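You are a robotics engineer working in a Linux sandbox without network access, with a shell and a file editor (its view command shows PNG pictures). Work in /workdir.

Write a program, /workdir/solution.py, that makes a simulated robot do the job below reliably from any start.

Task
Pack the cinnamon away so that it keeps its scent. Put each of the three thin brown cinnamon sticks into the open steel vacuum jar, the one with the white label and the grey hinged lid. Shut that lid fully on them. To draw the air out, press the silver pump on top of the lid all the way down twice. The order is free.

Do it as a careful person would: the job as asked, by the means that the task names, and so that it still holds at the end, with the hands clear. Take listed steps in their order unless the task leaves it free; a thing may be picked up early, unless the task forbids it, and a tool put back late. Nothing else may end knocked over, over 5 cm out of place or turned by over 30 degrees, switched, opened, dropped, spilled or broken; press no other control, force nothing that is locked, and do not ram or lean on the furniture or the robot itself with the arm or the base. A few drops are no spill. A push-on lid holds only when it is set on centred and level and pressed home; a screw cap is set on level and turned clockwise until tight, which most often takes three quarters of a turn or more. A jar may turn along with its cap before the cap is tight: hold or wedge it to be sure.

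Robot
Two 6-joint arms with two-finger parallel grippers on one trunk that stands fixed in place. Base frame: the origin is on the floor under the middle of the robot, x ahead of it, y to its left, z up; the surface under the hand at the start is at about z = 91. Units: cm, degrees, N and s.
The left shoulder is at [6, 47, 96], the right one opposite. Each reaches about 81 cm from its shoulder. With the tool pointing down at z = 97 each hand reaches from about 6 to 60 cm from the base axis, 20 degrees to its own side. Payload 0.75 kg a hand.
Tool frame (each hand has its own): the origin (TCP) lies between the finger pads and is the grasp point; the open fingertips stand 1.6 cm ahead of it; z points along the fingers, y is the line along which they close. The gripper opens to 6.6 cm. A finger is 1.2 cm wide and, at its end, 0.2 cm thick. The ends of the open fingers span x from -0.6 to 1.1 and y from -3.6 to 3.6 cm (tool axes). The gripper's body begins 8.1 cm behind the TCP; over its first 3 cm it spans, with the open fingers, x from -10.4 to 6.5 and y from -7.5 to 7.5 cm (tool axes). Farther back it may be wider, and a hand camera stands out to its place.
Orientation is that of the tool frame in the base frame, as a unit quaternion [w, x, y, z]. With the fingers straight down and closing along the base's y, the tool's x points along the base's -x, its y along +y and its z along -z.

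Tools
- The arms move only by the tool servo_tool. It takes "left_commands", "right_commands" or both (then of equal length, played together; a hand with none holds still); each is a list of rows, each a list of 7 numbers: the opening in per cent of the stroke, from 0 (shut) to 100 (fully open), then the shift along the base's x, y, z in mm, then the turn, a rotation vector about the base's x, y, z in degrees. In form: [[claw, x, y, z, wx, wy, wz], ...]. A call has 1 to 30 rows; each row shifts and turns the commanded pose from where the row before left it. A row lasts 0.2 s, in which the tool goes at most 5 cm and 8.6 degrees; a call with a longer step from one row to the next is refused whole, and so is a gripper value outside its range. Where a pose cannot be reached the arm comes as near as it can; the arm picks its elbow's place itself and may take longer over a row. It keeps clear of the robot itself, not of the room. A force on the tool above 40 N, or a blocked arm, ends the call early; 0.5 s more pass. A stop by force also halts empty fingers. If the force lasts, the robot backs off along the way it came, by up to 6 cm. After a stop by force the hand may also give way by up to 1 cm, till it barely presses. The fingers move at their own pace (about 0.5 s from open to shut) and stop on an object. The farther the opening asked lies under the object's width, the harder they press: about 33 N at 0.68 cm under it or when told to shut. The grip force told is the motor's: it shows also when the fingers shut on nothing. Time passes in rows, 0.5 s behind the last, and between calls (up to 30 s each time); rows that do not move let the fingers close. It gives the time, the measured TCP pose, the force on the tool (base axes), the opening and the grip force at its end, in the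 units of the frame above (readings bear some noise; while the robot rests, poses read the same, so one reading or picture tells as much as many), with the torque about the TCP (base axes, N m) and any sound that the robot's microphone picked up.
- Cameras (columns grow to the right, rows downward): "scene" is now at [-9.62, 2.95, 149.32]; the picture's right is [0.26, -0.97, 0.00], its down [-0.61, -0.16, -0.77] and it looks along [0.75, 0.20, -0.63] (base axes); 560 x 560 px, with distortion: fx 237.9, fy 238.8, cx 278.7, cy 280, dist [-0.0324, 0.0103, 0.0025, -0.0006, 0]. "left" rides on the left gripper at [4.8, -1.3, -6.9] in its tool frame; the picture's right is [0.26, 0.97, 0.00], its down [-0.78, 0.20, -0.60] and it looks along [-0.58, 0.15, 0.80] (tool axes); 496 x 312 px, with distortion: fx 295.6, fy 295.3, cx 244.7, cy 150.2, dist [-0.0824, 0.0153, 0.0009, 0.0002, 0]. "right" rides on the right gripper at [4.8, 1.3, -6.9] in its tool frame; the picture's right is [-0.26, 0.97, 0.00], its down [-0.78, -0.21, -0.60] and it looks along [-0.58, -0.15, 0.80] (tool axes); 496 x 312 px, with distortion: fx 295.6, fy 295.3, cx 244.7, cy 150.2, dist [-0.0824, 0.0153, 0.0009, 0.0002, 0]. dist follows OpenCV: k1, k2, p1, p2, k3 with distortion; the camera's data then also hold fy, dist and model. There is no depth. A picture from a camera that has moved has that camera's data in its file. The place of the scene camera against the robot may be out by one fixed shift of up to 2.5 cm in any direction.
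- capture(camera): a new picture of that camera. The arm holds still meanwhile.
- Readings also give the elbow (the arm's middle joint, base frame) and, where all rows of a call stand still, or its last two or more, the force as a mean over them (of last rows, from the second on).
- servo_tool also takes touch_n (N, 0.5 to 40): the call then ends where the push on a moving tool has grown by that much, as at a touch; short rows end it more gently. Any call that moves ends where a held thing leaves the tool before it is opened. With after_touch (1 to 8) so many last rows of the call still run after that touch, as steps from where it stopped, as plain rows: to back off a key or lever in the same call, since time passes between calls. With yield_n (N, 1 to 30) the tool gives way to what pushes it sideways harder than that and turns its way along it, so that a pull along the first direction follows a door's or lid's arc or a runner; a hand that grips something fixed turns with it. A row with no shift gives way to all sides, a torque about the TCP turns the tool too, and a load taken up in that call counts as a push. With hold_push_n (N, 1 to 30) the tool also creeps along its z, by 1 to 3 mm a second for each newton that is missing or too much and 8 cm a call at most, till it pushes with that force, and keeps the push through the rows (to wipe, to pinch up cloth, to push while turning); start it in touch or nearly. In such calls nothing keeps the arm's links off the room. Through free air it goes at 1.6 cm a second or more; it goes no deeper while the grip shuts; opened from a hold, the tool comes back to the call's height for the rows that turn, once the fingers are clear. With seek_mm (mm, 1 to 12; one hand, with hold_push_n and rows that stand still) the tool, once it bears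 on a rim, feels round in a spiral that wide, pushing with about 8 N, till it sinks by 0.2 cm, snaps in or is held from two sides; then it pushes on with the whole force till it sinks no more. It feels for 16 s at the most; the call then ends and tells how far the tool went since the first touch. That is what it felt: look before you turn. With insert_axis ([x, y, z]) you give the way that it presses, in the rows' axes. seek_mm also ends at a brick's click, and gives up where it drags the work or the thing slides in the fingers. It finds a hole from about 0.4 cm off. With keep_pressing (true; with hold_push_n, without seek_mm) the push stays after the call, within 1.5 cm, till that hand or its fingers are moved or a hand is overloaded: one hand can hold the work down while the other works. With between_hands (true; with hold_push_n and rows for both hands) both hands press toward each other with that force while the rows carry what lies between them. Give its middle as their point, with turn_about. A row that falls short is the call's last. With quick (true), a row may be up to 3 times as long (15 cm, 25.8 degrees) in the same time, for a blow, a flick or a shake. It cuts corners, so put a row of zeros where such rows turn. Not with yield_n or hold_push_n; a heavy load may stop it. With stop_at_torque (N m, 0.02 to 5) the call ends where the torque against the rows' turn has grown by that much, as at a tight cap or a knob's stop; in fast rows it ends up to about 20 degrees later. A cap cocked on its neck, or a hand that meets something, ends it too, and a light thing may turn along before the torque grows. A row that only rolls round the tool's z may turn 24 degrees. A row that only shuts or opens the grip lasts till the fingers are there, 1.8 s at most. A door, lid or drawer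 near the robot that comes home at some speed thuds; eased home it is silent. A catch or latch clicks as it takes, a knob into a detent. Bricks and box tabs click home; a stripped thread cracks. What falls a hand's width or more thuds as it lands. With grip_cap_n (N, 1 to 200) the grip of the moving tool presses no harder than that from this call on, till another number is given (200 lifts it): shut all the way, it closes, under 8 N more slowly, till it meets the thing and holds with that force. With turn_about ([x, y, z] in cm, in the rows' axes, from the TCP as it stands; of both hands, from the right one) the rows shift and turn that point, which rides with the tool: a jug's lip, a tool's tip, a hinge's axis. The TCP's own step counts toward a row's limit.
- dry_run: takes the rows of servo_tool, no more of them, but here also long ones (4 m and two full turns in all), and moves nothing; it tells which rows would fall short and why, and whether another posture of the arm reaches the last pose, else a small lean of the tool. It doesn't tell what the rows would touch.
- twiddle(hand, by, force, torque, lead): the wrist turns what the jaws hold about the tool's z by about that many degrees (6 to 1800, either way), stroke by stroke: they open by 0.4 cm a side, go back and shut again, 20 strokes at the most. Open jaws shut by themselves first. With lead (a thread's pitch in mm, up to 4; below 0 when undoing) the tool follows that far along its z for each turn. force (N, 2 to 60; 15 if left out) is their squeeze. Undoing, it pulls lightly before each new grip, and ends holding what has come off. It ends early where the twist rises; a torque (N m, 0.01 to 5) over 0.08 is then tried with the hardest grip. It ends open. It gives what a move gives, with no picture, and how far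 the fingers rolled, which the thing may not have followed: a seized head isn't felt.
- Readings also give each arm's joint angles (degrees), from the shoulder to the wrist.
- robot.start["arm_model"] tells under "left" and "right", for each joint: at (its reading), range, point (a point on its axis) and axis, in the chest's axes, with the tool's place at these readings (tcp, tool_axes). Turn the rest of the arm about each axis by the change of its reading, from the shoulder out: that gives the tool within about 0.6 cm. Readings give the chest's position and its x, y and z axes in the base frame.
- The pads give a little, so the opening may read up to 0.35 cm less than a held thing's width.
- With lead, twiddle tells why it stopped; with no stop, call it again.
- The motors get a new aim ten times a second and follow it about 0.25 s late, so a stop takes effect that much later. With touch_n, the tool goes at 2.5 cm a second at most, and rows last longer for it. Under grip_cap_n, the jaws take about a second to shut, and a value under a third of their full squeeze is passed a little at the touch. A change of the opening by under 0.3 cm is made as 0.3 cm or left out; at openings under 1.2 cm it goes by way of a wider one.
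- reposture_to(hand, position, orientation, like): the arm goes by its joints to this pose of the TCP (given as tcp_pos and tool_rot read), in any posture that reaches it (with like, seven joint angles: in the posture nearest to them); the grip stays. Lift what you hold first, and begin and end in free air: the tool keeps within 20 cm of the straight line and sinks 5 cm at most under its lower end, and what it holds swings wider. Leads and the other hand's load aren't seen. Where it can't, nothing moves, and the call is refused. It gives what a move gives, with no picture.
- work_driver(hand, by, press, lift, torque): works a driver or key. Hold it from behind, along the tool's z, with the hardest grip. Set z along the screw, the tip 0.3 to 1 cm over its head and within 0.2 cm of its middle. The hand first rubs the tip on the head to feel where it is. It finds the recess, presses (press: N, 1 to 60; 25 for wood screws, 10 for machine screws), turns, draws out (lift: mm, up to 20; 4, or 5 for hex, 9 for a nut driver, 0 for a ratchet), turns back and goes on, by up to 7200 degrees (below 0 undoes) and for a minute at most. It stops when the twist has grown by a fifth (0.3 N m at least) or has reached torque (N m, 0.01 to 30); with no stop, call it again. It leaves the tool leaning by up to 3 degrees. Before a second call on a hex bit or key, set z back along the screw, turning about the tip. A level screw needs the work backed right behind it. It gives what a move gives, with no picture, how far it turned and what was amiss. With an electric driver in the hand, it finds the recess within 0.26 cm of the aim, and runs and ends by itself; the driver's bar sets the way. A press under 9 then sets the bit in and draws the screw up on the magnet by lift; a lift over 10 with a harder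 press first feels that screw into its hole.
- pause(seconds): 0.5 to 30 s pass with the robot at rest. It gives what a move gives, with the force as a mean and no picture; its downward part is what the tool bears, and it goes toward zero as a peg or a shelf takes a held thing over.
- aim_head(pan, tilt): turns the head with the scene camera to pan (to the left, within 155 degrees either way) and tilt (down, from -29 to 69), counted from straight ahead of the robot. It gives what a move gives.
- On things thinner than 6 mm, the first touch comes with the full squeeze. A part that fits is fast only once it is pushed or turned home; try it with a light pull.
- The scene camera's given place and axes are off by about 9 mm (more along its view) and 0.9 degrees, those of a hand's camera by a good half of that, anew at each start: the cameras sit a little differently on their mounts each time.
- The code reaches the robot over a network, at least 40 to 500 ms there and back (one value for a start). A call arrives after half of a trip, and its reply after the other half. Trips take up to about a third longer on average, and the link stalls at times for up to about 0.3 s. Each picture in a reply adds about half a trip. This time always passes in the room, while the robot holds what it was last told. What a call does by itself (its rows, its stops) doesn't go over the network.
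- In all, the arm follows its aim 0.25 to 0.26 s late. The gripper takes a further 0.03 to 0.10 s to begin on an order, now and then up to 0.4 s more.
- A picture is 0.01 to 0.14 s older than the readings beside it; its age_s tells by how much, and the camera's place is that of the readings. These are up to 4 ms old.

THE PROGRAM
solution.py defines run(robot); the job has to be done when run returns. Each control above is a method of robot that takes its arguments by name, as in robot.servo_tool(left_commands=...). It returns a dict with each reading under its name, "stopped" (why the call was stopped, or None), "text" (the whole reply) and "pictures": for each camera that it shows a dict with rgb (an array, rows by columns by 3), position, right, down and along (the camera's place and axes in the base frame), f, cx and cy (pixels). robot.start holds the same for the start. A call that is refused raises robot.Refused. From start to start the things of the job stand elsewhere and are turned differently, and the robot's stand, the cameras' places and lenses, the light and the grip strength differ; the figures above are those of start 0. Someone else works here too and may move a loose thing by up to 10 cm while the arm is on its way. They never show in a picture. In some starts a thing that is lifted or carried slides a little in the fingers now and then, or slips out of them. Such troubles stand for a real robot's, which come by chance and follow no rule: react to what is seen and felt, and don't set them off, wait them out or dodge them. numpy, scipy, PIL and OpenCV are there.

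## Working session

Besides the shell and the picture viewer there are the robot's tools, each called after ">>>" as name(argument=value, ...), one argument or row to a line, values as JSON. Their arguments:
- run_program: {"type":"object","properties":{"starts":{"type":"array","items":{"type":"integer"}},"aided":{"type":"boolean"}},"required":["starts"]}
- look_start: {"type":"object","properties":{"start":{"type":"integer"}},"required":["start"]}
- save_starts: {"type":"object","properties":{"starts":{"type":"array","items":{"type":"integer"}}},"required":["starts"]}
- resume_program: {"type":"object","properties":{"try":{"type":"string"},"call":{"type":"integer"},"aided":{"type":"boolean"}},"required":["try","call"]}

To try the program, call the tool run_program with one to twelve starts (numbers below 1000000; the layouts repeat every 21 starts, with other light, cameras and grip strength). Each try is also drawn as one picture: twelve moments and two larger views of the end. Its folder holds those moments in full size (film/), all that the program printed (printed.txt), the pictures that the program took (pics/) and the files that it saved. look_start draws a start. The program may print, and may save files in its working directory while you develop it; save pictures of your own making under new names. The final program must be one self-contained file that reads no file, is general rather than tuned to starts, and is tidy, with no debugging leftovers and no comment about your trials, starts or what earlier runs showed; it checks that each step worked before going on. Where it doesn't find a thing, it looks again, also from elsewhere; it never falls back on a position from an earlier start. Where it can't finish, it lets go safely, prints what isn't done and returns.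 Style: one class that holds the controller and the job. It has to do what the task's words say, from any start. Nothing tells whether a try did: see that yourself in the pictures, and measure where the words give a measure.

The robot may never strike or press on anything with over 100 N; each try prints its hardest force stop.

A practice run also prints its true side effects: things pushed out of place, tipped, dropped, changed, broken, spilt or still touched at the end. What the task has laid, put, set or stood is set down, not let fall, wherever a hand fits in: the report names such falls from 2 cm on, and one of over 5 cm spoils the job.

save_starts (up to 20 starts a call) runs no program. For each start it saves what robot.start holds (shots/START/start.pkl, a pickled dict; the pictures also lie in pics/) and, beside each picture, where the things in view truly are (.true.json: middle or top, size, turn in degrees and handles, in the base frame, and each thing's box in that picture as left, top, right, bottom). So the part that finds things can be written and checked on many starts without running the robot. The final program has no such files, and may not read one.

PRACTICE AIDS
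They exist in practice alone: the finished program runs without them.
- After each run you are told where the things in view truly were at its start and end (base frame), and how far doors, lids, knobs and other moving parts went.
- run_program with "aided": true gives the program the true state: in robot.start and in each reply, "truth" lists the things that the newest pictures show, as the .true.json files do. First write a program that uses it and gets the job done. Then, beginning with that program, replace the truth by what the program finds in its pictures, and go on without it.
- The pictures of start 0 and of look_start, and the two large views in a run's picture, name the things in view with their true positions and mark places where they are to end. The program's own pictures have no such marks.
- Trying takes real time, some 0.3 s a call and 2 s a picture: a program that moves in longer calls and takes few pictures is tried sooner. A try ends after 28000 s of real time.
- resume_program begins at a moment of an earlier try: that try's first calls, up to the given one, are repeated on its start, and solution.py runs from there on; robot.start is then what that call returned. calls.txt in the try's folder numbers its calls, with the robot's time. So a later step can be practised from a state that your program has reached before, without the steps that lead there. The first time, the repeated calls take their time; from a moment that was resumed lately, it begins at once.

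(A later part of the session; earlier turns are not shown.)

```bash
cd /workdir; cat dev/p3_vision.py
```

```text
    # ------------------------------------------------------------------ cameras

    def look(self, camera):
        return self.make_view(camera, self.robot.capture(camera=camera)["pictures"][camera])

    def make_view(self, camera, picture):
        """A picture with its calibrated camera and a mask of the pixels that the robot leaves free."""
        view = SimpleNamespace(
            camera=camera, rgb=picture["rgb"], dist=picture["dist"], edges={},
            focal=np.array([picture["f"], picture["fy"]]),
            middle=np.array([picture["cx"], picture["cy"]]),
            told_place=np.array(picture["position"]),
            told_axes=turn(turn_vector([picture["right"], picture["down"], picture["along"]])),
            joints=self.read_joints(camera) if camera in HANDS else None)
        view.place, view.axes = self.camera_pose(view, self.state)
        robot = np.zeros(view.rgb.shape[:2], np.uint8)
        for hand in HANDS:
            tcp, tool, elbow = self.forward(hand, self.joints(hand))
            if camera in (hand, "scene"):
                fingers = self.finger_points(self.grip_width(hand)).reshape(-1, 2, 6, 3)
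                for finger in np.moveaxis(fingers[:7 if camera == hand else None], 1, 0):
                    outline = self.project(view, tcp + finger.reshape(-1, 3) @ tool.T)
                    cv2.fillConvexPoly(robot, cv2.convexHull(outline.round().astype(np.int32)), 1)
            if camera != hand:
                for centre, radius in zip(*self.arm_spheres(hand, tcp, tool, elbow)):
                    depth = (centre - view.place) @ view.axes[2]
                    if depth > 8:
                        pixel = self.project(view, centre).round().astype(int).tolist()
                        cv2.circle(robot, pixel, int(view.focal[0] * radius / depth), 1, -1)
        view.free = 1 - cv2.dilate(robot, np.ones((7, 7), np.uint8)).astype(np.float32)
        return view

    def camera_pose(self, view, state):
        """The camera's place and, as rows, its axes under the given calibration."""
        if view.camera == "scene":
            shift, rotation = np.split(state[SCENE], 2)
            return view.told_place + shift, view.told_axes @ turn(rotation).T
        hand = view.camera
        tcp, tool, _ = self.forward(hand, np.array([view.joints, view.joints + state[OFFSETS[hand]]]))
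        change = tool[1] @ tool[0].T
        place = tcp[1] + change @ (view.told_place - tcp[0]) + tool[1] @ self.arms[hand].mount
        return place, view.told_axes @ change.T

    @staticmethod
    def project(view, points):
        local = (points - view.place) @ view.axes.T
        xy = local[..., :2] / np.maximum(local[..., 2:], 0.3)
        k1, k2, p1, p2, _ = view.dist
        r2 = np.minimum(xy[..., :1] ** 2 + xy[..., 1:] ** 2, 2.5)
        skew = np.array([p2, p1])
        stretch = 1 + r2 * (k1 + r2 * k2) + 2 * np.clip(xy @ skew, -0.01, 0.01)[..., None]
        return (xy * stretch + r2 * skew) * view.focal + view.middle

    def edge_match(self, view, blur, points, tangents):
        """How well each contour point lies on an edge of its own direction, from -1 to 1."""
        if not view.edges:
            image = cv2.GaussianBlur(np.log(view.rgb.astype(np.float32) + 20), (0, 0), 0.8)
            gx, gy = cv2.Sobel(image, -1, 1, 0) / 8, cv2.Sobel(image, -1, 0, 1) / 8
            energy = (gx * gx + gy * gy).sum(2)
            view.edges[0] = (np.dstack([(gx * gx - gy * gy).sum(2), 2 * (gx * gy).sum(2)])
                             / (energy + 0.0027 + 2 * np.median(energy))[..., None])
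        if blur not in view.edges:
            view.edges[blur] = cv2.GaussianBlur(view.edges[0].astype(np.float32), (0, 0), blur)
        pixels = self.project(view, points)
        tx, ty = np.moveaxis(unit(self.project(view, points + 0.05 * tangents) - pixels), -1, 0)
        edge = sample(view.edges[blur], pixels)
        return edge[..., 0] * (ty * ty - tx * tx) - edge[..., 1] * 2 * tx * ty

    def calibrate_mount(self, view):
        """Find from the fingers' outlines how the hand's camera sits; tell whether that worked."""
        hand = view.camera
        tcp, tool = self.pose(hand)
        corners = np.array([(1.35, 1.11, -0.76), (0.8, 0.25, 1.57), (0.8, 0, 1.57),
                            (-0.12, 0, 1.57), (-1.47, 0.35, -2.32)]) + Y * self.grip_width(hand) / 2
        fingers = [tcp + corners * [1, sign, 1] @ tool.T for sign in (-1, 1)]
        points, tangents = joined(segment(finger[i], finger[i + 1], count) for finger in fingers
                                  for i, count in ((0, 10), (2, 5), (3, 12)))
        shift = np.zeros(3)
        for blur, step, count in ((4, 0.18, 10), (3, 0.1, 2), (1.5, 0.05, 2), (0.7, 0.025, 2)):
            steps = np.arange(-count, count + 1) * step
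            shifts = shift + grid(steps, steps, 1.3 * steps[::2] if count > 2 else 2 * steps) @ view.axes
            match = self.edge_match(view, blur, points - shifts[:, None], tangents).mean(1)
            shift = shifts[match.argmax()]
        if match.max() < 0.65:
            return False
        self.arms[hand].mount += shift @ tool
        return True

    # ------------------------------------------------------------------ seeing the jar

    def body_contour(self, view):
        """The rim, the foot and the two sides of the jar."""
        toward = (view.place - self.jar_foot)[:2]
        azimuth = np.degrees(np.arctan2(toward[1], toward[0]))
        half = np.degrees(np.arccos(min(1.0, JAR_RADIUS / length(toward))))
        sides = JAR_RADIUS * heading([azimuth - half, azimuth + half])
        return joined([circle(self.jar_mouth, X, Y, JAR_RADIUS, 36),
                       circle(self.jar_mouth, X, Y, JAR_INSIDE, 36),
                       circle(self.jar_foot, X, Y, JAR_RADIUS, 30)]
                      + [segment(self.jar_foot + side, self.jar_mouth + side, 14) for side in sides])

    @staticmethod
    def lid_contour(lid):
        """Both edges of the lid and of the pump's cap."""
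        hinge, (across, side, up) = lid
        return joined(circle(hinge + HINGE_OUT * across + height * up, across, side, radius, count)
                      for height, radius, count in ((0, LID_RADIUS, 40), (LID_TOP, LID_RADIUS, 40),
                                                    (PUMP_UNDERSIDE, PUMP_RADIUS, 20),
                                                    (PUMP_TOP, PUMP_RADIUS, 20)))

    def visible(self, view, contour, lid=None):
        """The part of a contour that neither the jar nor the robot hides."""
        points, tangents = contour
        sight = points[:, None] + unit(view.place - points)[:, None] * np.arange(0.4, 17, 0.35)[:, None]
        seen = np.minimum.reduce(self.jar_distances(sight, lid)).min(1) > -0.08
        seen &= sample(view.free, self.project(view, points)[None])[0] > 0.5
        return points[seen], tangents[seen]

    def jar_mask(self, view):
        """The pixels that the jar and its lid cover."""
        mask = np.zeros(view.free.shape, np.uint8)
        lid = self.lid_contour(self.lid_frame())[0]
        for points in (self.body_contour(view)[0], lid[:80], lid[80:]):
            if ((points - view.place) @ view.axes[2]).max() > 1:
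                outline = self.project(view, points).round().astype(np.int32)
                cv2.fillConvexPoly(mask, cv2.convexHull(outline), 1)
        return cv2.dilate(mask, np.ones((3, 3), np.uint8)).astype(np.float32)

    def jar_contour(self, view, with_lid=True):
        """The contour of the jar that should show in a picture."""
        if with_lid:
            return self.visible(view, joined([self.body_contour(view), self.lid_contour(self.lid_frame())]))
        return self.visible(view, self.body_contour(view), (np.zeros(3), np.eye(3)))

    def lid_match(self, view, yaw, angle):
        """How well a picture suits this direction of the hinge and this opening of the lid."""
        lid = self.lid_frame(angle, yaw)
        points, tangents = self.visible(view, self.lid_contour(lid), lid)
        if len(points) == 0:
            return 0.0
        return self.edge_match(view, 0.7, points[None], tangents).sum() / (len(points) + 25)

    def measure_lid(self, view):
        """Take the lid's opening from a picture where that clearly speaks for another one."""
        yaw = self.state[JAR][2]
        match, angle = max((self.lid_match(view, yaw, angle), angle) for angle in np.arange(0, LID_OPEN + 1, 2))
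        if match > max(self.lid_match(view, yaw, self.lid_angle) + 0.08, 0.3):
            self.lid_angle = angle

    def search_jar(self, view):
        """Look for the jar all over the counter in a scene picture; tell whether it is there."""
        before = self.state.copy(), self.covariance.copy(), self.lid_angle
        shut = self.lid_angle < 10
        whole = SimpleNamespace(**{**vars(view), "free": np.ones_like(view.free)})
        points, tangents = self.jar_contour(whole, shut)
        points = points - self.jar_foot
        feet = grid(np.arange(24, 62, 0.5), np.arange(-40, 40, 0.5), [COUNTER])
        bearing = ((view.place - feet) @ [1, 1j, 0]) / ((view.place - self.jar_foot) @ [1, 1j, 0])
        facing = transposed(turn(Z, np.angle(bearing, deg=True)))
        match = np.concatenate([
            self.edge_match(view, 1.0, feet[part, None] + points @ facing[part], tangents @ facing[part]).mean(1)
            for part in np.array_split(np.arange(len(feet)), 8)])
        for _ in range(3):
            foot = feet[match.argmax()]
            match[length(feet - foot) < 4] = -1
            self.state[JAR][:2] = foot[:2]
            self.loosen_jar(3.0, 30.0)
            if self.track_jar(view, shut, 0.2) and not shut:
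                self.state[JAR][2] = max(np.arange(0, 360, 4.0),
                                         key=lambda yaw: self.lid_match(view, yaw, self.lid_angle))
                self.measure_lid(view)
            if self.track_jar(view):
                return True
            self.state, self.covariance, self.lid_angle = before[0].copy(), before[1].copy(), before[2]
        return False

    def follow_jar(self, view):
        """Update the estimate from a picture, allowing for a nudged jar; tell whether it fits."""
        state, covariance, fits = self.state, self.covariance, []
        for distance, angle, handicap in ((0.03, 0.1, 0.0), (1.5, 6.0, 0.05)):
            self.state, self.covariance = state.copy(), covariance.copy()
            self.loosen_jar(distance, angle)
            match = self.track_jar(view)
            if match:
                fits.append((match - handicap, self.state, self.covariance))
        _, self.state, self.covariance = max(fits, key=lambda fit: fit[0], default=(0, state, covariance))
        view.place, view.axes = self.camera_pose(view, self.state)
        return bool(fits)

    def loosen_jar(self, distance, angle):
        """Allow for the jar having moved by about this much."""
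        self.covariance[JAR, JAR] += np.diag(np.square([distance, distance, angle]))

    def apparent_motion(self, view, state):
        """The shift and turn of the jar that would change the picture as this state does."""
        place, axes = self.camera_pose(view, state)
        back = view.axes.T @ axes
        mouth = view.place + back @ (np.r_[state[JAR][:2], COUNTER + JAR_HEIGHT] - place)
        return np.r_[mouth - self.jar_mouth, turn_vector(back @ turn(Z, (state - self.state)[JAR][2]))]

    def moved_contour(self, points, tangents, motions):
        rotation = transposed(turn(motions[:, 3:]))
        mouth = self.jar_mouth
        return mouth + motions[:, None, :3] + (points - mouth) @ rotation, tangents @ rotation

    def fit_motion(self, view, points, tangents, spread):
        """The motion of the jar, of about this covariance, that lays its contour on the edges."""
        precision = np.linalg.inv(spread)
        pixel = length(self.jar_mouth - view.place) / view.focal[0]
        blurs = (1.5, 1.0, 0.7) if view.camera == "scene" else (3.5, 1.8, 0.8)

        def score(motions, blur):
            match = self.edge_match(view, blur, *self.moved_contour(points, tangents, motions))
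            return match.mean(1) - 0.003 * ((motions @ precision) * motions).sum(1)

        shift = np.c_[view.axes, np.zeros((3, 3))]
        sigma = np.sqrt(np.diag(shift @ spread @ shift.T))
        steps = 1.2 * blurs[0] * pixel * np.array([1, 1, 5])
        counts = np.minimum(np.ceil(3 * sigma / steps), [20, 20, 2])
        shifts = grid(*[np.arange(-n, n + 1) for n in counts]) * steps
        motions = shifts @ np.linalg.solve(shift @ spread @ shift.T, shift @ spread)
        scores = np.concatenate([score(part, blurs[0])
                                 for part in np.array_split(motions, len(motions) // 1500 + 1)])
        information = self.contour_information(view, points, tangents, np.zeros(6)) / len(points)
        for blur in blurs:
            for scale in (1.0, 0.7, 0.5, 0.35):
                best = motions[np.argsort(-scores)[:12]]
                scatter = np.linalg.inv(information / (scale * blur) ** 2 + precision / scale ** 2)
                noise = self.random.normal(size=(14, len(best), 6)) @ np.linalg.cholesky(scatter).T
                motions = np.vstack([best, best.mean(0), (best + 0.7 * noise).reshape(-1, 6)])
                scores = score(motions, blur)
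        return motions[np.argsort(-scores)[:6]].mean(0)

    def contour_information(self, view, points, tangents, motion):
        """The information on the jar's motion in contour points that are each good to a pixel."""
        motions = motion + np.vstack([np.zeros(6), 0.01 * np.eye(6)])
        points, tangents = self.moved_contour(points, tangents, motions)
        pixels = self.project(view, points)
        along = unit(self.project(view, points[0] + 0.05 * tangents[0]) - pixels[0])
        slopes = ((pixels[1:] - pixels[0]) * along[:, ::-1] * [1, -1]).sum(-1) / 0.01
        return slopes @ slopes.T

    def track_jar(self, view, with_lid=True, least=0.36):
        """Fit the jar near where it is expected and update the estimate; give the match, or 0."""
        view.place, view.axes = self.camera_pose(view, self.state)
        points, tangents = self.jar_contour(view, with_lid)
        if len(points) < 40:
            return 0.0
        slopes = np.array([self.apparent_motion(view, self.state + 0.01 * step)
                           for step in np.eye(len(self.state))]).T / 0.01
        play = [0.08] * 3 + [0.2] * 3 if view.camera == "scene" else [0.25] * 3 + [0.5] * 3
        spread = slopes @ self.covariance @ slopes.T + np.diag(np.square(play))
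        motion = self.fit_motion(view, points, tangents, spread)
        moved = self.moved_contour(points, tangents, motion[None])
        match = self.edge_match(view, 0.7, *moved)[0]
        seen = sample(view.free, self.project(view, moved[0]))[0] > 0.5
        quality = match[seen].sum() / (seen.sum() + 15)
        if quality < least:
            return 0.0
        good = seen & (match > 0.3)
        information = self.contour_information(view, points[good], tangents[good], motion) / 3.0 ** 2
        gain = self.covariance @ slopes.T @ np.linalg.inv(
            spread + np.linalg.inv(information + 1e-4 * np.eye(6)))
        self.state += gain @ motion
        self.covariance -= gain @ slopes @ self.covariance
        self.covariance = (self.covariance + self.covariance.T) / 2
        view.place, view.axes = self.camera_pose(view, self.state)
        return quality

    # ------------------------------------------------------------------ seeing the counter

    def counter_colours(self, view):
        """Pictures of the redness against the wood, of what looks like wood, of what isn't hidden."""
        image = np.log(cv2.GaussianBlur(view.rgb.astype(np.float32), (0, 0), 0.7) + 6)
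        shown = view.free * (1 - self.jar_mask(view))
        pixels = self.project(view, grid(np.arange(32, 52, 0.5), np.arange(-45, 45, 0.5), [COUNTER]))
        colours = sample(image * shown[..., None], pixels[None])[0]
        colours = colours[colours[:, 0] - colours[:, 1] > 0.28]
        image -= np.median(colours, 0) if len(colours) else (4.8, 4.3, 3.7)
        red, green, blue = np.moveaxis(image, -1, 0)
        wooden = (red - green > -0.2) & (green > -0.85)
        return red - 1.3 * green + 0.3 * blue, wooden.astype(np.float32), shown

    def stick_match(self, view, colours, poses):
        """How much each of these poses (x, y, direction) looks like a stick, up to 1."""
        lengthwise = np.linspace(-0.47, 0.47, 14) * STICK_LENGTH
        pattern = np.vstack([grid([-0.35, 0, 0.35, -1.4, 1.4], lengthwise),
                             grid([-0.2, 0.2], np.array([-0.7, -0.59, 0.59, 0.7]) * STICK_LENGTH)])
        body, flanks, ends = slice(0, 42), slice(42, 70), slice(70, None)
        points = (np.c_[poses[:, :2], np.full(len(poses), COUNTER + STICK_HEIGHT / 2)][:, None]
                  + pattern[:, :1] * heading(poses[:, 2:] + 90) + pattern[:, 1:] * heading(poses[:, 2:]))
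        pixels = self.project(view, points)
        redness, wooden, shown = (sample(image, pixels) for image in colours)
        wood = (shown * wooden)[:, flanks].reshape(-1, 2, 14)
        ground = ((redness[:, flanks].reshape(-1, 2, 14) * wood).sum(2) / (wood.sum(2) + 1)).max(1)
        brown = shown * np.clip((redness - np.maximum(ground, 0)[:, None]) / 0.06 - 1, -1, 1)
        return (brown[:, body].mean(1) - 0.4 * np.maximum(brown[:, ends], 0).mean(1)
                - 0.8 * (shown * (1 - wooden))[:, flanks].mean(1))

    def find_sticks(self, view, least=0.6):
        """The poses of the sticks that a picture shows on the counter, each with its match."""
        colours = self.counter_colours(view)
        cells = grid(np.arange(24, 62, 0.35), np.arange(-55, 55, 0.35), [COUNTER + STICK_HEIGHT / 2])
        pixels = self.project(view, cells).reshape(-1, 1, 2)
        amid_wood = cv2.GaussianBlur(colours[1], (0, 0), 5) > 0.4
        redness = sample(colours[0] * colours[2] * amid_wood, pixels)[:, 0]
        redness *= length(cells - view.place) < (120 if view.camera == "scene" else 50)
        poses = grid(np.argsort(-redness)[:1200], np.arange(0, 180, 10))
        poses = np.c_[cells[poses[:, 0].astype(int), :2], poses[:, 1]]
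        match = self.stick_match(view, colours, poses)
        sticks = []
        for _ in range(STICKS + 2):
            pose = poses[match.argmax()]
            for step in (0.2, 0.07):
                steps = np.arange(-4, 5) * step
                trials = pose + grid(steps, steps, 12 * steps)
                scores = self.stick_match(view, colours, trials)
                pose = trials[scores > scores.max() - 0.02].mean(0)
            offset = np.c_[poses[:, :2] - pose[:2], np.zeros(len(poses))] @ turn(Z, pose[2])
            match[(np.abs(offset[:, 0]) < 5.0) & (np.abs(offset[:, 1]) < 1.4)] = -9
            if scores.max() > least:
                sticks.append(np.r_[pose, scores.max()])
        return sticks

    def map_clutter(self, view):
        """Map what else stands on the counter. What stands at its back counts as tall."""
        _, wooden, shown = self.counter_colours(view)
        pixels = self.project(view, grid(MAP_X, MAP_Y, [COUNTER]).reshape(len(MAP_X), -1, 3))
        hidden = sample(cv2.erode(shown, np.ones((7, 7), np.uint8)), pixels) < 0.5
        nearest = ndimage.distance_transform_edt(hidden, return_distances=False, return_indices=True)
        wood = (sample(wooden, pixels) > 0.5)[tuple(nearest)]
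        self.counter_edge = MAP_X[np.argmax(wood.mean(1) > 0.6)]
        depth = MAP_X[:, None] - self.counter_edge
        things = ndimage.binary_opening(~wood & (depth > 3), np.ones((5, 5)))
        for height, taken in ((LOW_THINGS, things), (TALL_THINGS, things & (depth > 19))):
            taken[-1] = True
            self.clutter[height] = MAP_STEP * (ndimage.distance_transform_edt(~taken)
                                               - ndimage.distance_transform_edt(taken))
```

```bash
cd /workdir; cat dev/p4_plan.py; cat dev/devlog.py; cat dev/sim.py
```

```text
    # ------------------------------------------------------------------ planning

    def find_way(self, hand, start, goal, margin):
        """Waypoints of a short way that keeps the margin, which narrows toward ends that lack it."""
        arm = self.arms[hand]
        ends = np.array([start, goal])
        room = self.clearance(hand, ends, arm.opening, arm.held)

        def free(q):
            away = length((q[:, None] - ends) * JOINT_LEVER)
            needed = np.minimum((room + 0.2 * away).min(1) - 0.25, margin)
            return self.clearance(hand, q, arm.opening, arm.held) >= needed

        tcp, tool, _ = self.forward(hand, ends)
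        up, back = grid([0, 4, 9, 15], [0, 4, 9])[1:].T[..., None, None]
        drawn_back = self.inverse(hand, tcp + up * Z - back * tool[..., 2], tool)[0].reshape(-1, 6)
        between = start + self.random.uniform(0, 1, (300, 1)) * (goal - start)
        nodes = np.vstack([drawn_back, between + self.random.normal(size=(300, 6)) * [14, 18, 14, 15, 18, 10]])
        tcp, tool, _ = self.forward(hand, nodes)
        nodes = nodes[(self.inverse(hand, tcp, tool)[1] < 1) & (tcp[:, 0] > self.counter_edge - 6) & free(nodes)]
        nodes = np.vstack([ends, nodes[:90]])
        costs = length((nodes[:, None] - nodes) * JOINT_LEVER) + 3.0
        for _ in range(500):
            previous = dijkstra(costs, indices=1, return_predecessors=True)[1]
            if previous[0] < 0:
                break
            way = [0]
            while way[-1] != 1:
                way.append(previous[way[-1]])
            blocked = [(a, b) for a, b in zip(way, way[1:]) if not free(densified(nodes[[a, b]], 1.2)).all()]
            if not blocked:
                return nodes[way[1:]]
            for a, b in blocked:
                costs[a, b] = costs[b, a] = 0
        return None

    def optimise(self, hand, poses, cost, bounds, start=None):
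        """The best plan out of a family, by a random search that narrows.

        poses gives for each choice a row of TCPs and of tool axes. cost is added to that of
        their awkwardness; it takes the choices, the TCPs, the tool axes and the joint angles.
        """
        def total(choices):
            tcp, tool = poses(choices)
            q, awkward = self.inverse(hand, tcp, tool)
            costs = 3 * shortfall(-awkward.max(1), 0, -1)
            hopeful = np.argsort(costs)[:700]
            costs[hopeful] += cost(choices[hopeful], tcp[hopeful], tool[hopeful], q[hopeful])
            return hopeful[np.argsort(costs[hopeful])], costs

        low, high = np.array(bounds, float).T
        choices = self.random.uniform(low, high, (2500, len(low))) if start is None else start[None]
        for scale in (0.12, 0.08, 0.05, 0.03, 0.02, 0.01)[0 if start is None else 3:]:
            best = choices[total(choices)[0][:16]]
            noise = self.random.normal(size=(256 // len(best), *best.shape)) * scale * (high - low)
            choices = np.vstack([best, np.clip(best + noise, low, high).reshape(-1, len(low))])
        order, costs = total(choices)
        tcp, tool = (part[0] for part in poses(choices[order[:1]]))
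        return SimpleNamespace(hand=hand, choice=choices[order[0]], cost=costs[order[0]],
                               tcp=tcp, tool=tool, q=self.inverse(hand, tcp, tool)[0])

    @staticmethod
    def best_plan(plans, purpose):
        plan = min(plans, key=lambda plan: plan.cost)
        if plan.cost >= INFEASIBLE:
            raise Trouble(f"no arm has the reach and the room to {purpose}")
        return plan

    def azimuths(self, hand, target, span):
        """The directions that lie within span of that from the shoulder to the target."""
        x, y, _ = target - self.arms[hand].shoulder
        return np.degrees(np.arctan2(y, x)) + np.array([-span, span])

    def plan_look(self, hand, target, margin, rolls=(-170, 170), steep=False):
        """A pose from which the hand's camera sees the target; if steep, from above and past the jar."""
        lens, sight = np.array([4.8, 1.3 * SIDE[hand], -6.9]), unit([-0.45, -0.12 * SIDE[hand], 0.88])

        def poses(choices):
            azimuth, tilt, roll, distance = choices.T[..., None]
            tool = tool_frame(azimuth, tilt, roll)
            return target - distance[..., None] * (tool @ sight) - tool @ lens, tool

        def cost(choices, tcp, tool, q):
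            _, tilt, _, distance = choices.T
            line = tool @ sight
            slope = np.degrees(np.arcsin(-line[:, 0, 2]))
            costs = (shortfall(self.clearance(hand, q[:, 0], STROKE), margin + 1.5, margin)
                     + ((distance - 26) / 6) ** 2 + (tilt / 45) ** 2)
            if not steep:
                return costs + ((slope - 50) / 15) ** 2
            passing = np.minimum.reduce(self.jar_distances(target - np.arange(1, 28)[:, None] * line))
            return costs + ((slope - 75) / 15) ** 2 + 3 * shortfall(passing.min(1), 3.0, 0.0)

        return self.optimise(hand, poses, cost, [self.azimuths(hand, target, 60), (0, 70), rolls, (18, 42)])

    def plan_grasp(self, hand, stick, start=None):
        """Poses from hovering over a stick down to where the fingers shut on it."""
        centre = np.r_[stick[:2], COUNTER + STICK_HEIGHT / 2]
        fingers = len(self.finger_points(0))

        def poses(choices):
            pitch, lean, twist, along, flip = choices.T[..., None]
            direction = stick[2] + 180 * np.round(flip)
            tool = turn(Z, direction + twist) @ turn(X, lean) @ turn(Y, 180 + pitch)
            tcp = centre + along[..., None] * heading(direction) - tool @ (FINGERTIP - 0.3 * Z)
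            return tcp - np.array([[4.0], [2.0], [0.0]]) * tool[..., 2], tool.repeat(3, 1)

        def cost(choices, tcp, tool, q):
            points, radii = self.arm_shape(hand, q, GRASP_OPENING)
            jar, tall, low, counter = ((distance - radii).min((1, 2)) for distance in (
                np.minimum.reduce(self.jar_distances(points)), self.clutter_distance(points, TALL_THINGS),
                self.clutter_distance(points, LOW_THINGS),
                np.where(np.arange(len(radii)) < fingers, 99, points[..., 2] - COUNTER)))
            return (np.square(choices[:, :4] / [35, 14, 12, 1.3]).sum(1) + 5 * shortfall(jar, 2.2, 0.5)
                    + 2 * shortfall(tall, 2.0, -1.5) + shortfall(low, 1.0, -2.5)
                    + 3 * shortfall(counter, 2.5, 1.0))

        bounds = [(-55, 55), (-35, 35), (-25, 25), (-2.2, 2.2), (0, 1)]
        plan = self.optimise(hand, poses, cost, bounds, start)
        ends = centre + np.outer([-0.5, 0.5], STICK_LENGTH * heading(stick[2]))
        plan.held = (ends - plan.tcp[-1]) @ plan.tool[-1] * [1, 0, 1]
        plan.stick = stick
        return plan

    def plan_placing(self, hand, held, start=None):
        """Poses that take a held stick from over the jar's mouth as deep into it as the hand fits."""
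        def poses(choices):
            azimuth, tilt, roll, _, _, depth, slant = choices.T[..., None]
            tool = tool_frame(azimuth, tilt, roll)
            tcp = self.jar_mouth + choices[:, None, 3:6] * [1, 1, -1] - tool @ held.mean(0)
            out = Z - slant[..., None] * (tool[..., 2] + Z)
            rise = depth + np.abs(tool[..., 2, :] @ (held[1] - held[0])) / 2 + 3.0
            way = np.linspace(1, 0, 5) * rise / out[..., 2]
            return tcp + way[..., None] * out, tool.repeat(5, 1)

        def cost(choices, tcp, tool, q):
            ends = tcp[:, -1:] + held @ transposed(tool[:, -1]) - self.jar_mouth
            inside = JAR_INSIDE - STICK_WIDTH / 2 - length(ends[..., :2]).max(1)
            room = self.clearance(hand, q, RELEASE_OPENING, held)
            return (4 * shortfall(room.min(1), 1.5, 0.5) + 2 * shortfall(inside, 1.5, 0.5)
                    + shortfall(room[:, 0], 2.5, 0.5) + 0.35 * (ends[..., 2].min(1) + JAR_HEIGHT)
                    + shortfall(choices[:, 5], 1.5, -2.0))

        bounds = [self.azimuths(hand, self.jar_foot, 75), (0, 70), (-175, 175),
                  (-2.5, 2.5), (-2.5, 2.5), (-1.5, 8), (0, 1)]
        return self.optimise(hand, poses, cost, bounds, start)

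    def plan_shutting(self, hand):
        """Poses in which the shut fingers push the lid over, near its free edge, till it is down."""
        angles = np.linspace(self.lid_angle + 14, 0, 9)
        hinge, axes = self.lid_frame(angles)
        lids = self.lid_frame(np.minimum(angles, self.lid_angle))
        fingers = self.finger_points(0)
        parts = np.linspace(0, 1, len(angles))

        def poses(choices):
            azimuth, tilt, end_azimuth, end_tilt, roll, bearing = choices.T[..., None]
            tool = tool_frame(azimuth + parts * (end_azimuth - azimuth), tilt + parts * (end_tilt - tilt), roll)
            spot = (HINGE_OUT, 0, LID_TOP) + (LID_RADIUS - 1.2) * heading(bearing)
            on_lid = spot[..., None, :] + (fingers - FINGERTIP) @ transposed(axes @ tool)
            over = np.hypot(on_lid[..., 0] - HINGE_OUT, on_lid[..., 1]) < LID_RADIUS + 0.3
            spot = spot + ((LID_TOP - on_lid[..., 2]) * over).max(-1)[..., None] * Z
            return hinge + (spot[..., None, :] @ axes)[..., 0, :] - tool @ FINGERTIP, tool

        def cost(choices, tcp, tool, q):
            points, radii = self.arm_shape(hand, q, 0)
            wall, lid, pump, button = (distance - radii for distance in self.jar_distances(points, lids))
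            body = np.minimum(wall, lid)[..., len(fingers):]
            tall = self.clutter_distance(points, TALL_THINGS) - radii
            facing = (tool[..., 2] * axes[:, 2]).sum(-1)
            return (3 * shortfall(np.minimum(pump, button).min((1, 2)), 1.6, 0.4)
                    + 2 * shortfall(body.min((1, 2)), 2.5, 0.8) + 2 * shortfall(tall.min((1, 2)), 1.5, -2.0)
                    + 2 * shortfall(lid[:, 0].min(1), 1.6, 0.6) + 3 * shortfall(-facing.max(1), 0.1, -0.75)
                    + 2 * shortfall(-facing[:, -1], 0.85, 0.4) + (choices[:, 5] / 40) ** 2
                    + np.square((choices[:, 2:4] - choices[:, :2]) / 50).sum(1))

        azimuths = self.azimuths(hand, self.jar_foot, 85)
        plan = self.optimise(hand, poses, cost, [azimuths, (0, 85), azimuths, (0, 65), (-175, 175), (-75, 75)])
        plan.angles = angles
        return plan

    def plan_pumping(self, hand, start=None):
        """Poses of the shut fingers over the pump, on its cap, and with the cap all the way down."""
        top = self.jar_foot + (HINGE_HEIGHT + PUMP_TOP) * Z
        tips = self.finger_points(0)[:12]

        def poses(choices):
            tool = tool_frame(*choices.T[..., None])
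            tcp = top - tool @ FINGERTIP - ((tips - FINGERTIP) @ transposed(tool))[..., 2:].min(-2) * Z
            return tcp + np.outer([1.8, 0, -PUMP_TRAVEL, -PUMP_TRAVEL - 2], Z), tool.repeat(4, 1)

        def cost(choices, tcp, tool, q):
            points, radii = self.arm_shape(hand, q[:, 2], 0)
            button = (self.jar_distances(points)[3] - radii).min(1)
            return (choices[:, 1] / 25) ** 2 + (choices[:, 2] / 300) ** 2 + 2 * shortfall(button, 2.8, 1.0)

        return self.optimise(hand, poses, cost, [self.azimuths(hand, top, 50), (0, 62), (-150, 150)], start)


# ===== dev only =====
import threading as _th, os as _os, time as _tm, traceback as _tb, pickle as _pk
np.set_printoptions(suppress=True, precision=2, linewidth=220)
WATCH_S = 2400
_LOG = []
_DEPTH = [0]
_VIEWS = []
def _log(*a):
    with open('log.txt', 'a') as f: f.write('  ' * _DEPTH[0] + ' '.join(str(x) for x in a) + '\n')
def _fmt(x):
    if isinstance(x, SimpleNamespace):
        if hasattr(x, 'cost'): return f'<{x.hand} cost {x.cost:.1f} {x.choice.round(1)}>'
        return f'<{x.camera}#{getattr(x, "n", "")}>'
    if isinstance(x, np.ndarray): return str(x.round(2)) if x.size <= 6 else f'arr{x.shape}'
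    if isinstance(x, (list, tuple)): return '[' + ' '.join(_fmt(y) for y in x) + ']'
    if isinstance(x, (float, np.floating)): return f'{x:.2f}'
    return str(x)
def _wrap(name, enter=False, extra=None):
    f = getattr(CinnamonPacker, name)
    def g(self, *a, **k):
        if enter: _log(f'> {name}', *map(_fmt, a), 't=%.0f' % self.reading['t'])
        _DEPTH[0] += enter
        try: r = f(self, *a, **k)
        except Trouble as e:
            _DEPTH[0] -= enter; _log(f'! {name}: {e}'); raise
        _DEPTH[0] -= enter
        if not enter or r is not None or extra: _log('<' * enter + name, *([] if enter else map(_fmt, a[:2])), '->', _fmt(r), extra(self, r, *a) if extra else '')
        return r
    setattr(CinnamonPacker, name, g)
def _st(self, r, hand, wp, *a):
    tcp, tool, _ = self.forward(hand, np.atleast_2d(wp)[-1]); tip = self.fingertip(hand)
    return f"tip {tip} err {tip - tcp - tool @ FINGERTIP} F {self.reading[hand + '_wrist_force']} w {self.grip_width(hand)} t {self.reading['t']}"
for _n in ('calibrate', 'pack_stick', 'pick', 'place', 'shut_lid', 'work_pump', 'search_sticks', 'survey', 'check_jar', 'press', 'travel'): _wrap(_n, True)
for _n in ('find_sticks', 'plan_grasp', 'plan_placing', 'plan_shutting', 'plan_pumping', 'plan_look', 'track_jar', 'calibrate_mount'): _wrap(_n)
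_wrap('follow', False, _st)
_wrap('grip', False, lambda s, r, h, o: s.grip_width(h))
_wrap('measure_lid', False, lambda s, r, v: s.lid_angle)
for _n in ('follow_jar', 'search_jar'): _wrap(_n, False, lambda s, r, v: f'jar {s.state[JAR]} cam {s.state[:6]} L {s.state[6:12]} R {s.state[12:18]}')
_look0 = CinnamonPacker.look
def _look(self, camera):
    reply = self.robot.capture(camera=camera)
    v = self.make_view(camera, reply['pictures'][camera]); v.n = len(_VIEWS)
    _VIEWS.append(dict(cam=camera, pic={k: x for k, x in reply['pictures'][camera].items() if k != 'rgb'}, truth=reply.get('truth'),
                       reading={k: x for k, x in self.reading.items() if k not in ('pictures', 'truth', 'text', 'arm_model')},
                       state=self.state.copy(), cov=self.covariance.copy(), lid=self.lid_angle,
                       mount={h: self.arms[h].mount.copy() for h in HANDS}, held={h: self.arms[h].held for h in HANDS}))
    for t in reply.get('truth') or []:
        if camera == 'scene' and t['name'] == 'vacuum jar': _log('TRUE jar', t['centre'][:2], (t['yaw'] + 90) % 360)
    return v
CinnamonPacker.look = _look
_servo0 = CinnamonPacker.servo
def _servo(self, hand, steps):
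    try: _servo0(self, hand, steps)
    finally:
        for l in self.reading.get('text', '').split('\n'):
            if 'heard' in l or 'stop' in l.lower(): _log('TEXT', l[:300])
CinnamonPacker.servo = _servo
def run(robot):
    def dog():
        t0 = _tm.time()
        while _tm.time() - t0 < WATCH_S: _tm.sleep(5)
        print('WATCHDOG', flush=True); _os._exit(3)
    _th.Thread(target=dog, daemon=True).start()
    c = CinnamonPacker(robot)
    try: c.work()
    finally:
        _pk.dump(_VIEWS, open('views.pkl', 'wb')); print('end: packed', c.packed, 'strokes', c.strokes, 't', c.reading['t'], 'pics', len(_VIEWS))
"""Offline kinematic stand-in: deadband joints, true offsets, mocked vision. Tests logic and termination."""
import sys,os,time,signal; sys.path.insert(0,'/workdir/dev')
from data import *
from types import SimpleNamespace as NS
import types
S=types.ModuleType('S'); exec(open('/workdir/dev/cur.py').read(),S.__dict__)
import copy
Real=S.CinnamonPacker
class Fake:
    Refused=KeyError
    def __init__(s,n,move=0):
        s.start=pickle.load(open(f'/workdir/shots/{n%21}/start.pkl','rb')); s.rng=np.random.default_rng(n); tr=truth(n)
        s.w=Real(s); v=s.w.make_view('scene',s.start['pictures']['scene']); s.w.search_jar(v); s.w.map_clutter(v)
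        s.w.state[:]=0; s.w.state[18:]=tr['jar'][:3]; s.sticks=[x.copy() for x in tr['sticks']]
        if move:
            for _ in range(200):
                j=tr['jar'][:3]+np.r_[s.rng.uniform(-7,7,2),s.rng.uniform(-180,180)]
                if s.w.counter_edge+6.5<j[0]<46 and s.w.clutter_distance(np.r_[j[:2],91.],S.LOW_THINGS)>-1e9 and abs(j[1])<14: s.w.state[18:]=j; break
            for i in range(3):
                for _ in range(500):
                    x=tr['sticks'][i]+np.r_[s.rng.uniform(-7,7,2),s.rng.uniform(0,180)]; P=np.r_[x[:2],91.4]+np.linspace(-3.5,3.5,7)[:,None]*S.heading(x[2])
                    if P[:,0].min()>s.w.counter_edge+1.5 and np.linalg.norm(P[:,:2]-s.w.state[18:20],axis=1).min()>7.2 and s.w.clutter_distance(P,S.LOW_THINGS).min()>1.5 and x[0]<52: s.sticks[i]=x; break
        s.q={h:s.w.read_joints(h) for h in S.HANDS}; s.cmd={h:list(s.w.forward(h,s.q[h])[:2]) for h in S.HANDS}
        s.r={k:v for k,v in s.start.items() if k!='pictures'}; s.held=None; s.inside=0; s.minc=9; s.k=s.rng.uniform(.8,1.2,6); s.calls=0; s.low=0
    def capture(s,camera): return s.start
    def aim_head(s,**k): return dict(s.r)
    def pause(s,**k): return dict(s.r)
    def servo_tool(s,**k):
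        w=s.w; s.calls+=1; s.r['stopped']=None
        for h in S.HANDS:
            rows=k.get(h+'_commands',[]); assert len(rows)<=30
            for row in rows:
                assert np.linalg.norm(row[1:4])<=50 and np.linalg.norm(row[4:])<=8.6 and 0<=row[0]<=100,row
                s.cmd[h]=[s.cmd[h][0]+np.array(row[1:4])/10,S.turn(np.array(row[4:]))@s.cmd[h][1]]
                qc=w.inverse(h,*s.cmd[h])[0]; a=w.joint_lead(h,qc,np.ones(6)); b=w.joint_lead(h,qc,-np.ones(6))
                mid=-(a+b)/2; f=(a-b)/1.6*s.k; q=np.clip(s.q[h],qc+mid-f,qc+mid+f)
                tcp,tool,_=w.forward(h,q); tip=tcp+tool@S.FINGERTIP; rad=np.linalg.norm(tip[:2]-w.state[18:20]); op=row[0]*.066
                floor=91.1
                if op==0 and s.held is None:
                    rel=tip-w.lid_frame()[0]; e=S.heading(w.state[20]); ang=np.degrees(np.arctan2(rel[2],-rel@e))-9.7
                    if np.linalg.norm(rel)<12 and abs(ang-w.lid_angle)<12: w.lid_angle=max(0,min(w.lid_angle,ang))
                    if w.lid_angle<3 and rad<5.7: floor=107.2 if rad<2 else 105.9
                if tip[2]<floor and tip[2]>floor-6: q=w.inverse(h,tcp+(floor-tip[2])*S.Z,tool)[0]
                s.q[h]=q; s.r['t']+=.2
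                if op==0 and s.held is None and s.r[h+'_grip_width']>0 and tip[2]<91.6:
                    for i,x in enumerate(s.sticks):
                        if np.linalg.norm(x[:2]-tip[:2])<2.6: s.held=h; s.sticks.pop(i); break
                if op>1 and s.held==h:
                    s.held=None
                    if rad<4 : s.inside+=1
                    else: s.sticks.append(np.r_[tip[:2],np.degrees(np.arctan2(tool[1,1],tool[0,1]))+90])
                s.r[h+'_grip_width']=max(op,.67 if s.held==h else 0)
                if op>0 or s.held: s.minc=min(s.minc,float(np.min(np.minimum.reduce(w.jar_distances(w.arm_shape(h,q,op)[0]))-w.arm_shape(h,q,op)[1])))
            s.r[h+'_joint angles']=np.insert(s.q[h],2,0).round(1)
        s.r['t']+=.7; return dict(s.r)
class Mock(Real):
    def look(c,cam): return NS(camera=cam)
    def make_view(c,cam,p): return NS(camera=cam)
    def calibrate_mount(c,v): return True
    def follow_jar(c,v): c.state[18:]=c.robot.w.state[18:]; return True
    search_jar=follow_jar
    def measure_lid(c,v): c.lid_angle=round(c.robot.w.lid_angle)
    def measure_held(c,*a): pass
    def map_clutter(c,v): c.clutter=c.robot.w.clutter; c.counter_edge=c.robot.w.counter_edge
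    def find_sticks(c,v,least=0): return [np.r_[x,1.] for x in c.robot.sticks]
S.CinnamonPacker=Mock
if __name__=='__main__':
    if len(sys.argv)>4:
        os.makedirs('/tmp/sim',exist_ok=True); os.chdir('/tmp/sim'); open('log.txt','w')
        src=open('/workdir/dev/devlog.py').read().replace('CinnamonPacker.look = _look',''); exec(src,S.__dict__)
    for n in range(int(sys.argv[1]),int(sys.argv[2])):
        signal.alarm(200); t=time.time(); f=Fake(n,int(sys.argv[3])); c=Mock(f); c.work()
        print(n,'inside',f.inside,'lid %.1f'%f.w.lid_angle,'strokes',c.strokes,'minc %.2f'%f.minc,'t %.0f'%f.r['t'],'calls',f.calls,'cpu %.0f'%(time.time()-t),*([] if f.inside==3 and c.strokes==2 else [f.w.state[18:].round(1),np.round(f.sticks,1).tolist()]),flush=True)
```

```bash
cd /workdir; ls runs; ls runs/009_start0; grep -v "TEXT" runs/009_start0/log.txt | cut -c1-210 | head -150
```

```text
003_start2
004_start2
005_start2
006_start2
007_start5
008_start0
008_start14
008_start7
008_start9
009_start0
009_start12
009_start7
calls.txt
film
film.png
log.txt
pics
printed.txt
solution.py
views.pkl
> calibrate t=0
  > survey t=0
    grip left 6.60 -> None 6.61
    grip right 6.60 -> None 6.61
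    TRUE jar [37.1, 4.5] 3.0
    track_jar <scene#0> False -> 0.63 
    measure_lid <scene#0> -> None 110.0
    track_jar <scene#0> -> 0.68 
    search_jar <scene#0> -> True jar [36.86  4.63  3.6 ] cam [-0.05 -0.02  0.39  0.1  -0.07 -0.01] L [0. 0. 0. 0. 0. 0.] R [0. 0. 0. 0. 0. 0.]
    measure_lid <scene#0> -> None 110.0
  <survey -> <scene#0> 
  plan_look left [ 36.86   4.63 102.  ] -> <left cost 0.2 [-43.3  15.5  40.   25.9]> 
  > travel left [ 53.8    3.43  68.45  -2.8   92.88 -30.  ] 7.00 t=0
    follow left [[ 53.8    3.43  68.45  -2.8   92.88 -30.  ]] -> None tip [ 31.58  14.05 114.09] err [ 0.   -0.01 -0.01] F [-9.4, 12.0, -10.6] w 6.61 t 4.5
  calibrate_mount <left#1> -> True 
  > check_jar left t=4
    TRUE jar [37.1, 4.5] 3.0
    track_jar <scene#2> -> 0.68 
    track_jar <scene#2> -> 0.68 
    follow_jar <scene#2> -> True jar [36.93  4.66  3.52] cam [-0.06 -0.02  0.47  0.13 -0.08 -0.01] L [-0. -0. -0. -0. -0. -0.] R [-0. -0. -0. -0. -0. -0.]
    track_jar <left#3> -> 0.71 
    track_jar <left#3> -> 0.71 
    follow_jar <left#3> -> True jar [37.74  5.49  2.79] cam [ 0.66  0.73  0.42  0.36 -0.16 -0.17] L [-0.04 -0.06 -0.09 -0.34 -2.23  3.58] R [0. 0. 0. 0. 0. 0.]
  <check_jar -> True 
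  plan_look left [ 37.74   5.49 102.  ] -> <left cost 0.2 [-75.9  17.9 -40.   25.9]> 
  > travel left [51.67  3.34 68.56  7.25 91.71 17.  ] 3.50 t=4
    follow left [[51.67  3.34 68.56  7.25 91.71 17.  ]] -> None tip [ 29.89  12.18 114.05] err [ 0.06 -0.13 -0.29] F [3.7, -5.7, 7.2] w 6.61 t 8.4
  > check_jar left t=8
    TRUE jar [37.1, 4.5] 3.0
    track_jar <scene#4> -> 0.65 
    track_jar <scene#4> -> 0.65 
    follow_jar <scene#4> -> True jar [37.76  5.5   2.83] cam [ 0.64  0.74  0.48  0.35 -0.15 -0.17] L [-0.06 -0.05 -0.09 -0.34 -2.24  3.59] R [0. 0. 0. 0. 0. 0.]
    track_jar <left#5> -> 0.69 
    track_jar <left#5> -> 0.69 
    follow_jar <left#5> -> True jar [37.97  5.47  2.71] cam [ 0.82  0.74  0.47  0.37 -0.17 -0.22] L [-0.18 -0.08 -0.1  -0.51 -2.37  3.58] R [0. 0. 0. 0. 0. 0.]
  <check_jar -> True 
  > survey t=8
    > travel left [ -0.08 -19.28  90.7   -0.51 106.53   3.68] t=8
      follow left [[ -0.08 -19.28  90.7   -0.51 106.53   3.68]] -> None tip [ 30.71  47.21 114.67] err [0.07 0.01 0.35] F [11.1, 0.0, 8.4] w 6.61 t 12.7
    grip left 6.60 -> None 6.61
    grip right 6.60 -> None 6.61
    TRUE jar [37.1, 4.5] 3.0
    track_jar <scene#6> -> 0.68 
    track_jar <scene#6> -> 0.68 
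    follow_jar <scene#6> -> True jar [37.98  5.48  2.74] cam [ 0.82  0.75  0.49  0.38 -0.17 -0.23] L [-0.2  -0.08 -0.1  -0.52 -2.37  3.6 ] R [0. 0. 0. 0. 0. 0.]
    measure_lid <scene#6> -> None 110.0
  <survey -> <scene#6> 
  plan_look right [ 37.98   5.48 102.  ] -> <right cost 0.7 [78.4 34.8 76.  25.8]> 
  > travel right [58.31  9.13 67.67 12.01 70.51 55.2 ] 7.00 t=13
    follow right [[58.31  9.13 67.67 12.01 70.51 55.2 ]] -> None tip [ 29.17  -1.   113.71] err [ 0.06  0.01 -0.06] F [-9.7, -15.2, -9.8] w 6.61 t 17.4
  calibrate_mount <right#7> -> True 
  > check_jar right t=17
    TRUE jar [37.1, 4.5] 3.0
    track_jar <scene#8> -> 0.69 
    track_jar <scene#8> -> 0.69 
    follow_jar <scene#8> -> True jar [38.   5.5  2.8] cam [ 0.83  0.75  0.51  0.4  -0.17 -0.23] L [-0.21 -0.08 -0.1  -0.53 -2.37  3.63] R [0. 0. 0. 0. 0. 0.]
    track_jar <right#9> -> 0.68 
    track_jar <right#9> -> 0.68 
    follow_jar <right#9> -> True jar [36.87  4.52  2.11] cam [-0.24  0.13  0.56  0.44 -0.09 -0.73] L [ 1.6  -0.02 -0.12 -0.66 -2.54  4.58] R [-0.23  0.07 -0.11  1.52  0.17  0.65]
  <check_jar -> True 
  plan_look right [ 36.87   4.52 102.  ] -> <right cost 0.6 [  40.1   32.3 -100.2   25.9]> 
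  > travel right [ 58.58   7.83  68.34 -10.2   73.18 -81.44] 3.50 t=17
    follow right [[ 58.58   7.83  68.34 -10.2   73.18 -81.44]] -> None tip [ 35.05  -6.22 113.43] err [-0.39  0.14 -0.45] F [2.4, 5.8, -4.3] w 6.61 t 24.1
  > check_jar right t=24
    TRUE jar [37.1, 4.5] 3.0
    track_jar <scene#10> -> 0.71 
    track_jar <scene#10> -> 0.71 
    follow_jar <scene#10> -> True jar [36.87  4.52  2.13] cam [-0.25  0.13  0.58  0.45 -0.08 -0.74] L [ 1.61 -0.02 -0.12 -0.67 -2.54  4.6 ] R [-0.24  0.08 -0.11  1.54  0.18  0.63]
    track_jar <right#11> -> 0.70 
    track_jar <right#11> -> 0.70 
    follow_jar <right#11> -> True jar [37.07  4.61  2.49] cam [-0.06  0.1   0.57  0.4  -0.1  -0.51] L [ 1.42  0.   -0.13 -0.71 -2.59  4.76] R [-0.58  0.15 -0.03  2.    0.13 -0.46]
  <check_jar -> True 
<calibrate -> True 
> pack_stick t=24
  > survey t=24
    grip left 6.60 -> None 6.61
    > travel right [ -0.58 -19.15  90.77   1.9  109.03  -0.56] t=24
      follow right [[ -0.58 -19.15  90.77   1.9  109.03  -0.56]] -> None tip [ 29.97 -46.67 114.35] err [ 0.24 -0.1   0.11] F [12.4, 1.3, 8.9] w 6.61 t 29.8
    grip right 6.60 -> None 6.61
    TRUE jar [37.1, 4.5] 3.0
    track_jar <scene#12> -> 0.68 
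    track_jar <scene#12> -> 0.68 
    follow_jar <scene#12> -> True jar [37.06  4.62  2.5 ] cam [-0.06  0.1   0.58  0.4  -0.1  -0.52] L [ 1.42  0.   -0.13 -0.71 -2.59  4.76] R [-0.58  0.15 -0.03  2.    0.13 -0.46]
    measure_lid <scene#12> -> None 110.0
  <survey -> <scene#12> 
  find_sticks <scene#12> -> [[45.85 19.09 57.49  0.94] [ 42.5  -14.33  85.78   0.84] [46.57 33.96 36.42  0.86]] 
  plan_grasp left [45.85 19.09 57.49  0.94] -> <left cost 0.1 [ 1.  -2.4 -0.2  0.   0.4]> 
  plan_grasp right [45.85 19.09 57.49  0.94] -> <right cost 1818.6 [34.1  7.8 10.5  2.2  1. ]> 
  plan_grasp left [ 42.5  -14.33  85.78   0.84] -> <left cost 12.4 [-32.6  35.    9.2  -0.2   0.8]> 
  plan_grasp right [ 42.5  -14.33  85.78   0.84] -> <right cost 0.0 [-0.   0.1 -0.   0.   0.9]> 
  plan_grasp left [46.57 33.96 36.42  0.86] -> <left cost 0.0 [ 0.1  0.  -0.2 -0.   0.1]> 
  plan_grasp right [46.57 33.96 36.42  0.86] -> <right cost 2140.2 [-54.7 -23.7  25.   -2.2   0.2]> 
  grip left 6.60 -> None 6.61
  > pick <right cost 0.0 [-0.   0.1 -0.   0.   0.9]> t=30
    grip right 3.00 -> None 3.01
    > travel right [ 41.59  26.96  69.4   -0.05  83.62 135.86] t=36
      follow right [[ 41.59  26.96  69.4   -0.05  83.62 135.86]] -> None tip [ 42.73 -15.03  95.21] err [ 0.24 -0.69  0.06] F [-15.0, -12.7, -2.8] w 3.01 t 39.2
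    follow right [ 41.59  26.96  69.4   -0.05  83.62 135.86] -> None tip [ 42.35 -14.14  95.07] err [-0.15  0.2  -0.08] F [15.1, 13.1, 2.8] w 3.01 t 40.2
    > check_jar t=40
      TRUE jar [37.1, 4.5] 3.0
      track_jar <scene#13> -> 0.68 
      track_jar <scene#13> -> 0.68 
      follow_jar <scene#13> -> True jar [37.06  4.62  2.5 ] cam [-0.07  0.1   0.58  0.4  -0.1  -0.52] L [ 1.42  0.   -0.13 -0.71 -2.59  4.76] R [-0.58  0.15 -0.03  2.    0.13 -0.46]
    <check_jar -> False 
    find_sticks <right#14> 0.50 -> [[ 42.68 -14.58  84.84   0.91]] 
    plan_grasp right [ 42.68 -14.58  84.84   0.91] -> <right cost 0.0 [-0.   0.1 -0.   0.   0.9]> 
    follow right arr(3, 6) -> None tip [ 42.67 -14.55  93.23] err [-0.    0.05  0.08] F [2.4, 2.5, 6.0] w 3.01 t 42.8
    > press right [ 42.65 -14.9   92.45] arr(3, 3) 0.40 4 t=43
      follow right arr(3, 6) -> None tip [ 42.61 -14.53  90.86] err [-0.07  0.07  0.01] F [2.7, 3.1, 6.6] w 3.01 t 44.2
      follow right [[ 41.22  28.69  75.66  -0.05  75.62 136.44]] -> None tip [ 42.69 -14.58  90.81] err [0.01 0.02 0.36] F [6.5, 6.6, 15.2] w 2.94 t 45.0
    <press -> True 
    grip right 0 -> None 0.7
    follow right arr(5, 6) -> None tip [ 42.8  -14.61  94.97] err [ 0.12 -0.01 -0.18] F [-0.3, -0.3, -8.7] w 0.63 t 48.0
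  > place right t=48
    plan_placing right [[-3.18  0.    1.3 ]
 [ 3.82 -0.    1.3 ]] -> <right cost 3.6 [42.6 43.8 -1.2  0.5  0.3  0.6  0.5]> 
    > travel right [ 64.73  17.5   68.38 -18.85  53.97  26.49] t=48
      follow right arr(2, 6) -> None tip [ 35.84   3.37 109.97] err [-0.05  0.02  0.75] F [-1.9, -5.2, 2.0] w 0.63 t 54.3
    follow right [ 64.73  17.5   68.38 -18.85  53.97  26.49] -> None tip [ 35.65   3.3  108.73] err [-0.24 -0.06 -0.49] F [-8.3, -18.1, -8.7] w 0.63 t 55.1
    > check_jar right t=55
      TRUE jar [37.1, 4.5] 3.0
      track_jar <scene#15> -> 0.67 
      track_jar <scene#15> -> 0.67 
      follow_jar <scene#15> -> True jar [37.06  4.62  2.51] cam [-0.06  0.1   0.59  0.41 -0.09 -0.52] L [ 1.42  0.   -0.13 -0.71 -2.59  4.77] R [-0.57  0.15 -0.03  2.    0.13 -0.47]
      track_jar <right#16> -> 0.56 
      track_jar <right#16> -> 0.56 
      follow_jar <right#16> -> True jar [37.12  4.66  2.59] cam [-0.01  0.11  0.59  0.4  -0.1  -0.47] L [ 1.35  0.   -0.13 -0.71 -2.59  4.76] R [-0.62  0.19 -0.02  2.02  0.04 -0.55]
    <check_jar -> True 
    plan_placing right [[-3.18  0.    1.3 ]
 [ 3.82 -0.    1.3 ]] -> <right cost 3.6 [47.8 43.7  0.3  0.5  0.6  0.6  0.6]> 
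    follow right arr(2, 6) -> None tip [ 36.4    3.92 107.79] err [ 0.02 -0.01  0.07] F [-1.2, 2.9, 7.2] w 0.63 t 57.2
    follow right arr(5, 6) -> None tip [ 37.85   5.37 103.28] err [ 0.11 -0.06  0.04] F [-0.4, 3.1, 7.5] w 0.63 t 59.2
    grip right 1.90 -> None 1.93
    follow right arr(7, 6) -> None tip [ 36.04   3.45 108.93] err [ 0.13  0.03 -0.29] F [1.2, 0.3, -8.9] w 1.93 t 63.3
<pack_stick -> False 
> pack_stick t=63
  > survey t=63
    grip left 6.60 -> None 6.61
    > travel right [ -0.62 -19.11  90.78   1.92 108.94  -0.65] t=63
      follow right [[ -0.62 -19.11  90.78   1.92 108.94  -0.65]] -> None tip [ 29.91 -46.25 114.54] err [0.13 0.33 0.32] F [11.8, 0.5, 9.2] w 1.93 t 67.7
    grip right 6.60 -> None 6.58
    TRUE jar [37.1, 4.5] 3.0
    track_jar <scene#17> -> 0.67 
    track_jar <scene#17> -> 0.67 
    follow_jar <scene#17> -> True jar [37.12  4.66  2.59] cam [-0.01  0.11  0.59  0.4  -0.1  -0.48] L [ 1.35  0.   -0.13 -0.71 -2.59  4.76] R [-0.62  0.19 -0.02  2.02  0.04 -0.55]
    measure_lid <scene#17> -> None 110.0
  <survey -> <scene#17> 
  find_sticks <scene#17> -> [[45.89 19.14 56.06  0.94] [46.43 33.93 36.22  0.89]] 
  plan_grasp left [45.89 19.14 56.06  0.94] -> <left cost 0.2 [-2.  -4.  -1.  -0.   0.1]> 
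  plan_grasp right [45.89 19.14 56.06  0.94] -> <right cost 1815.8 [ 34.3 -10.7 -11.1   2.2   0.9]> 
```

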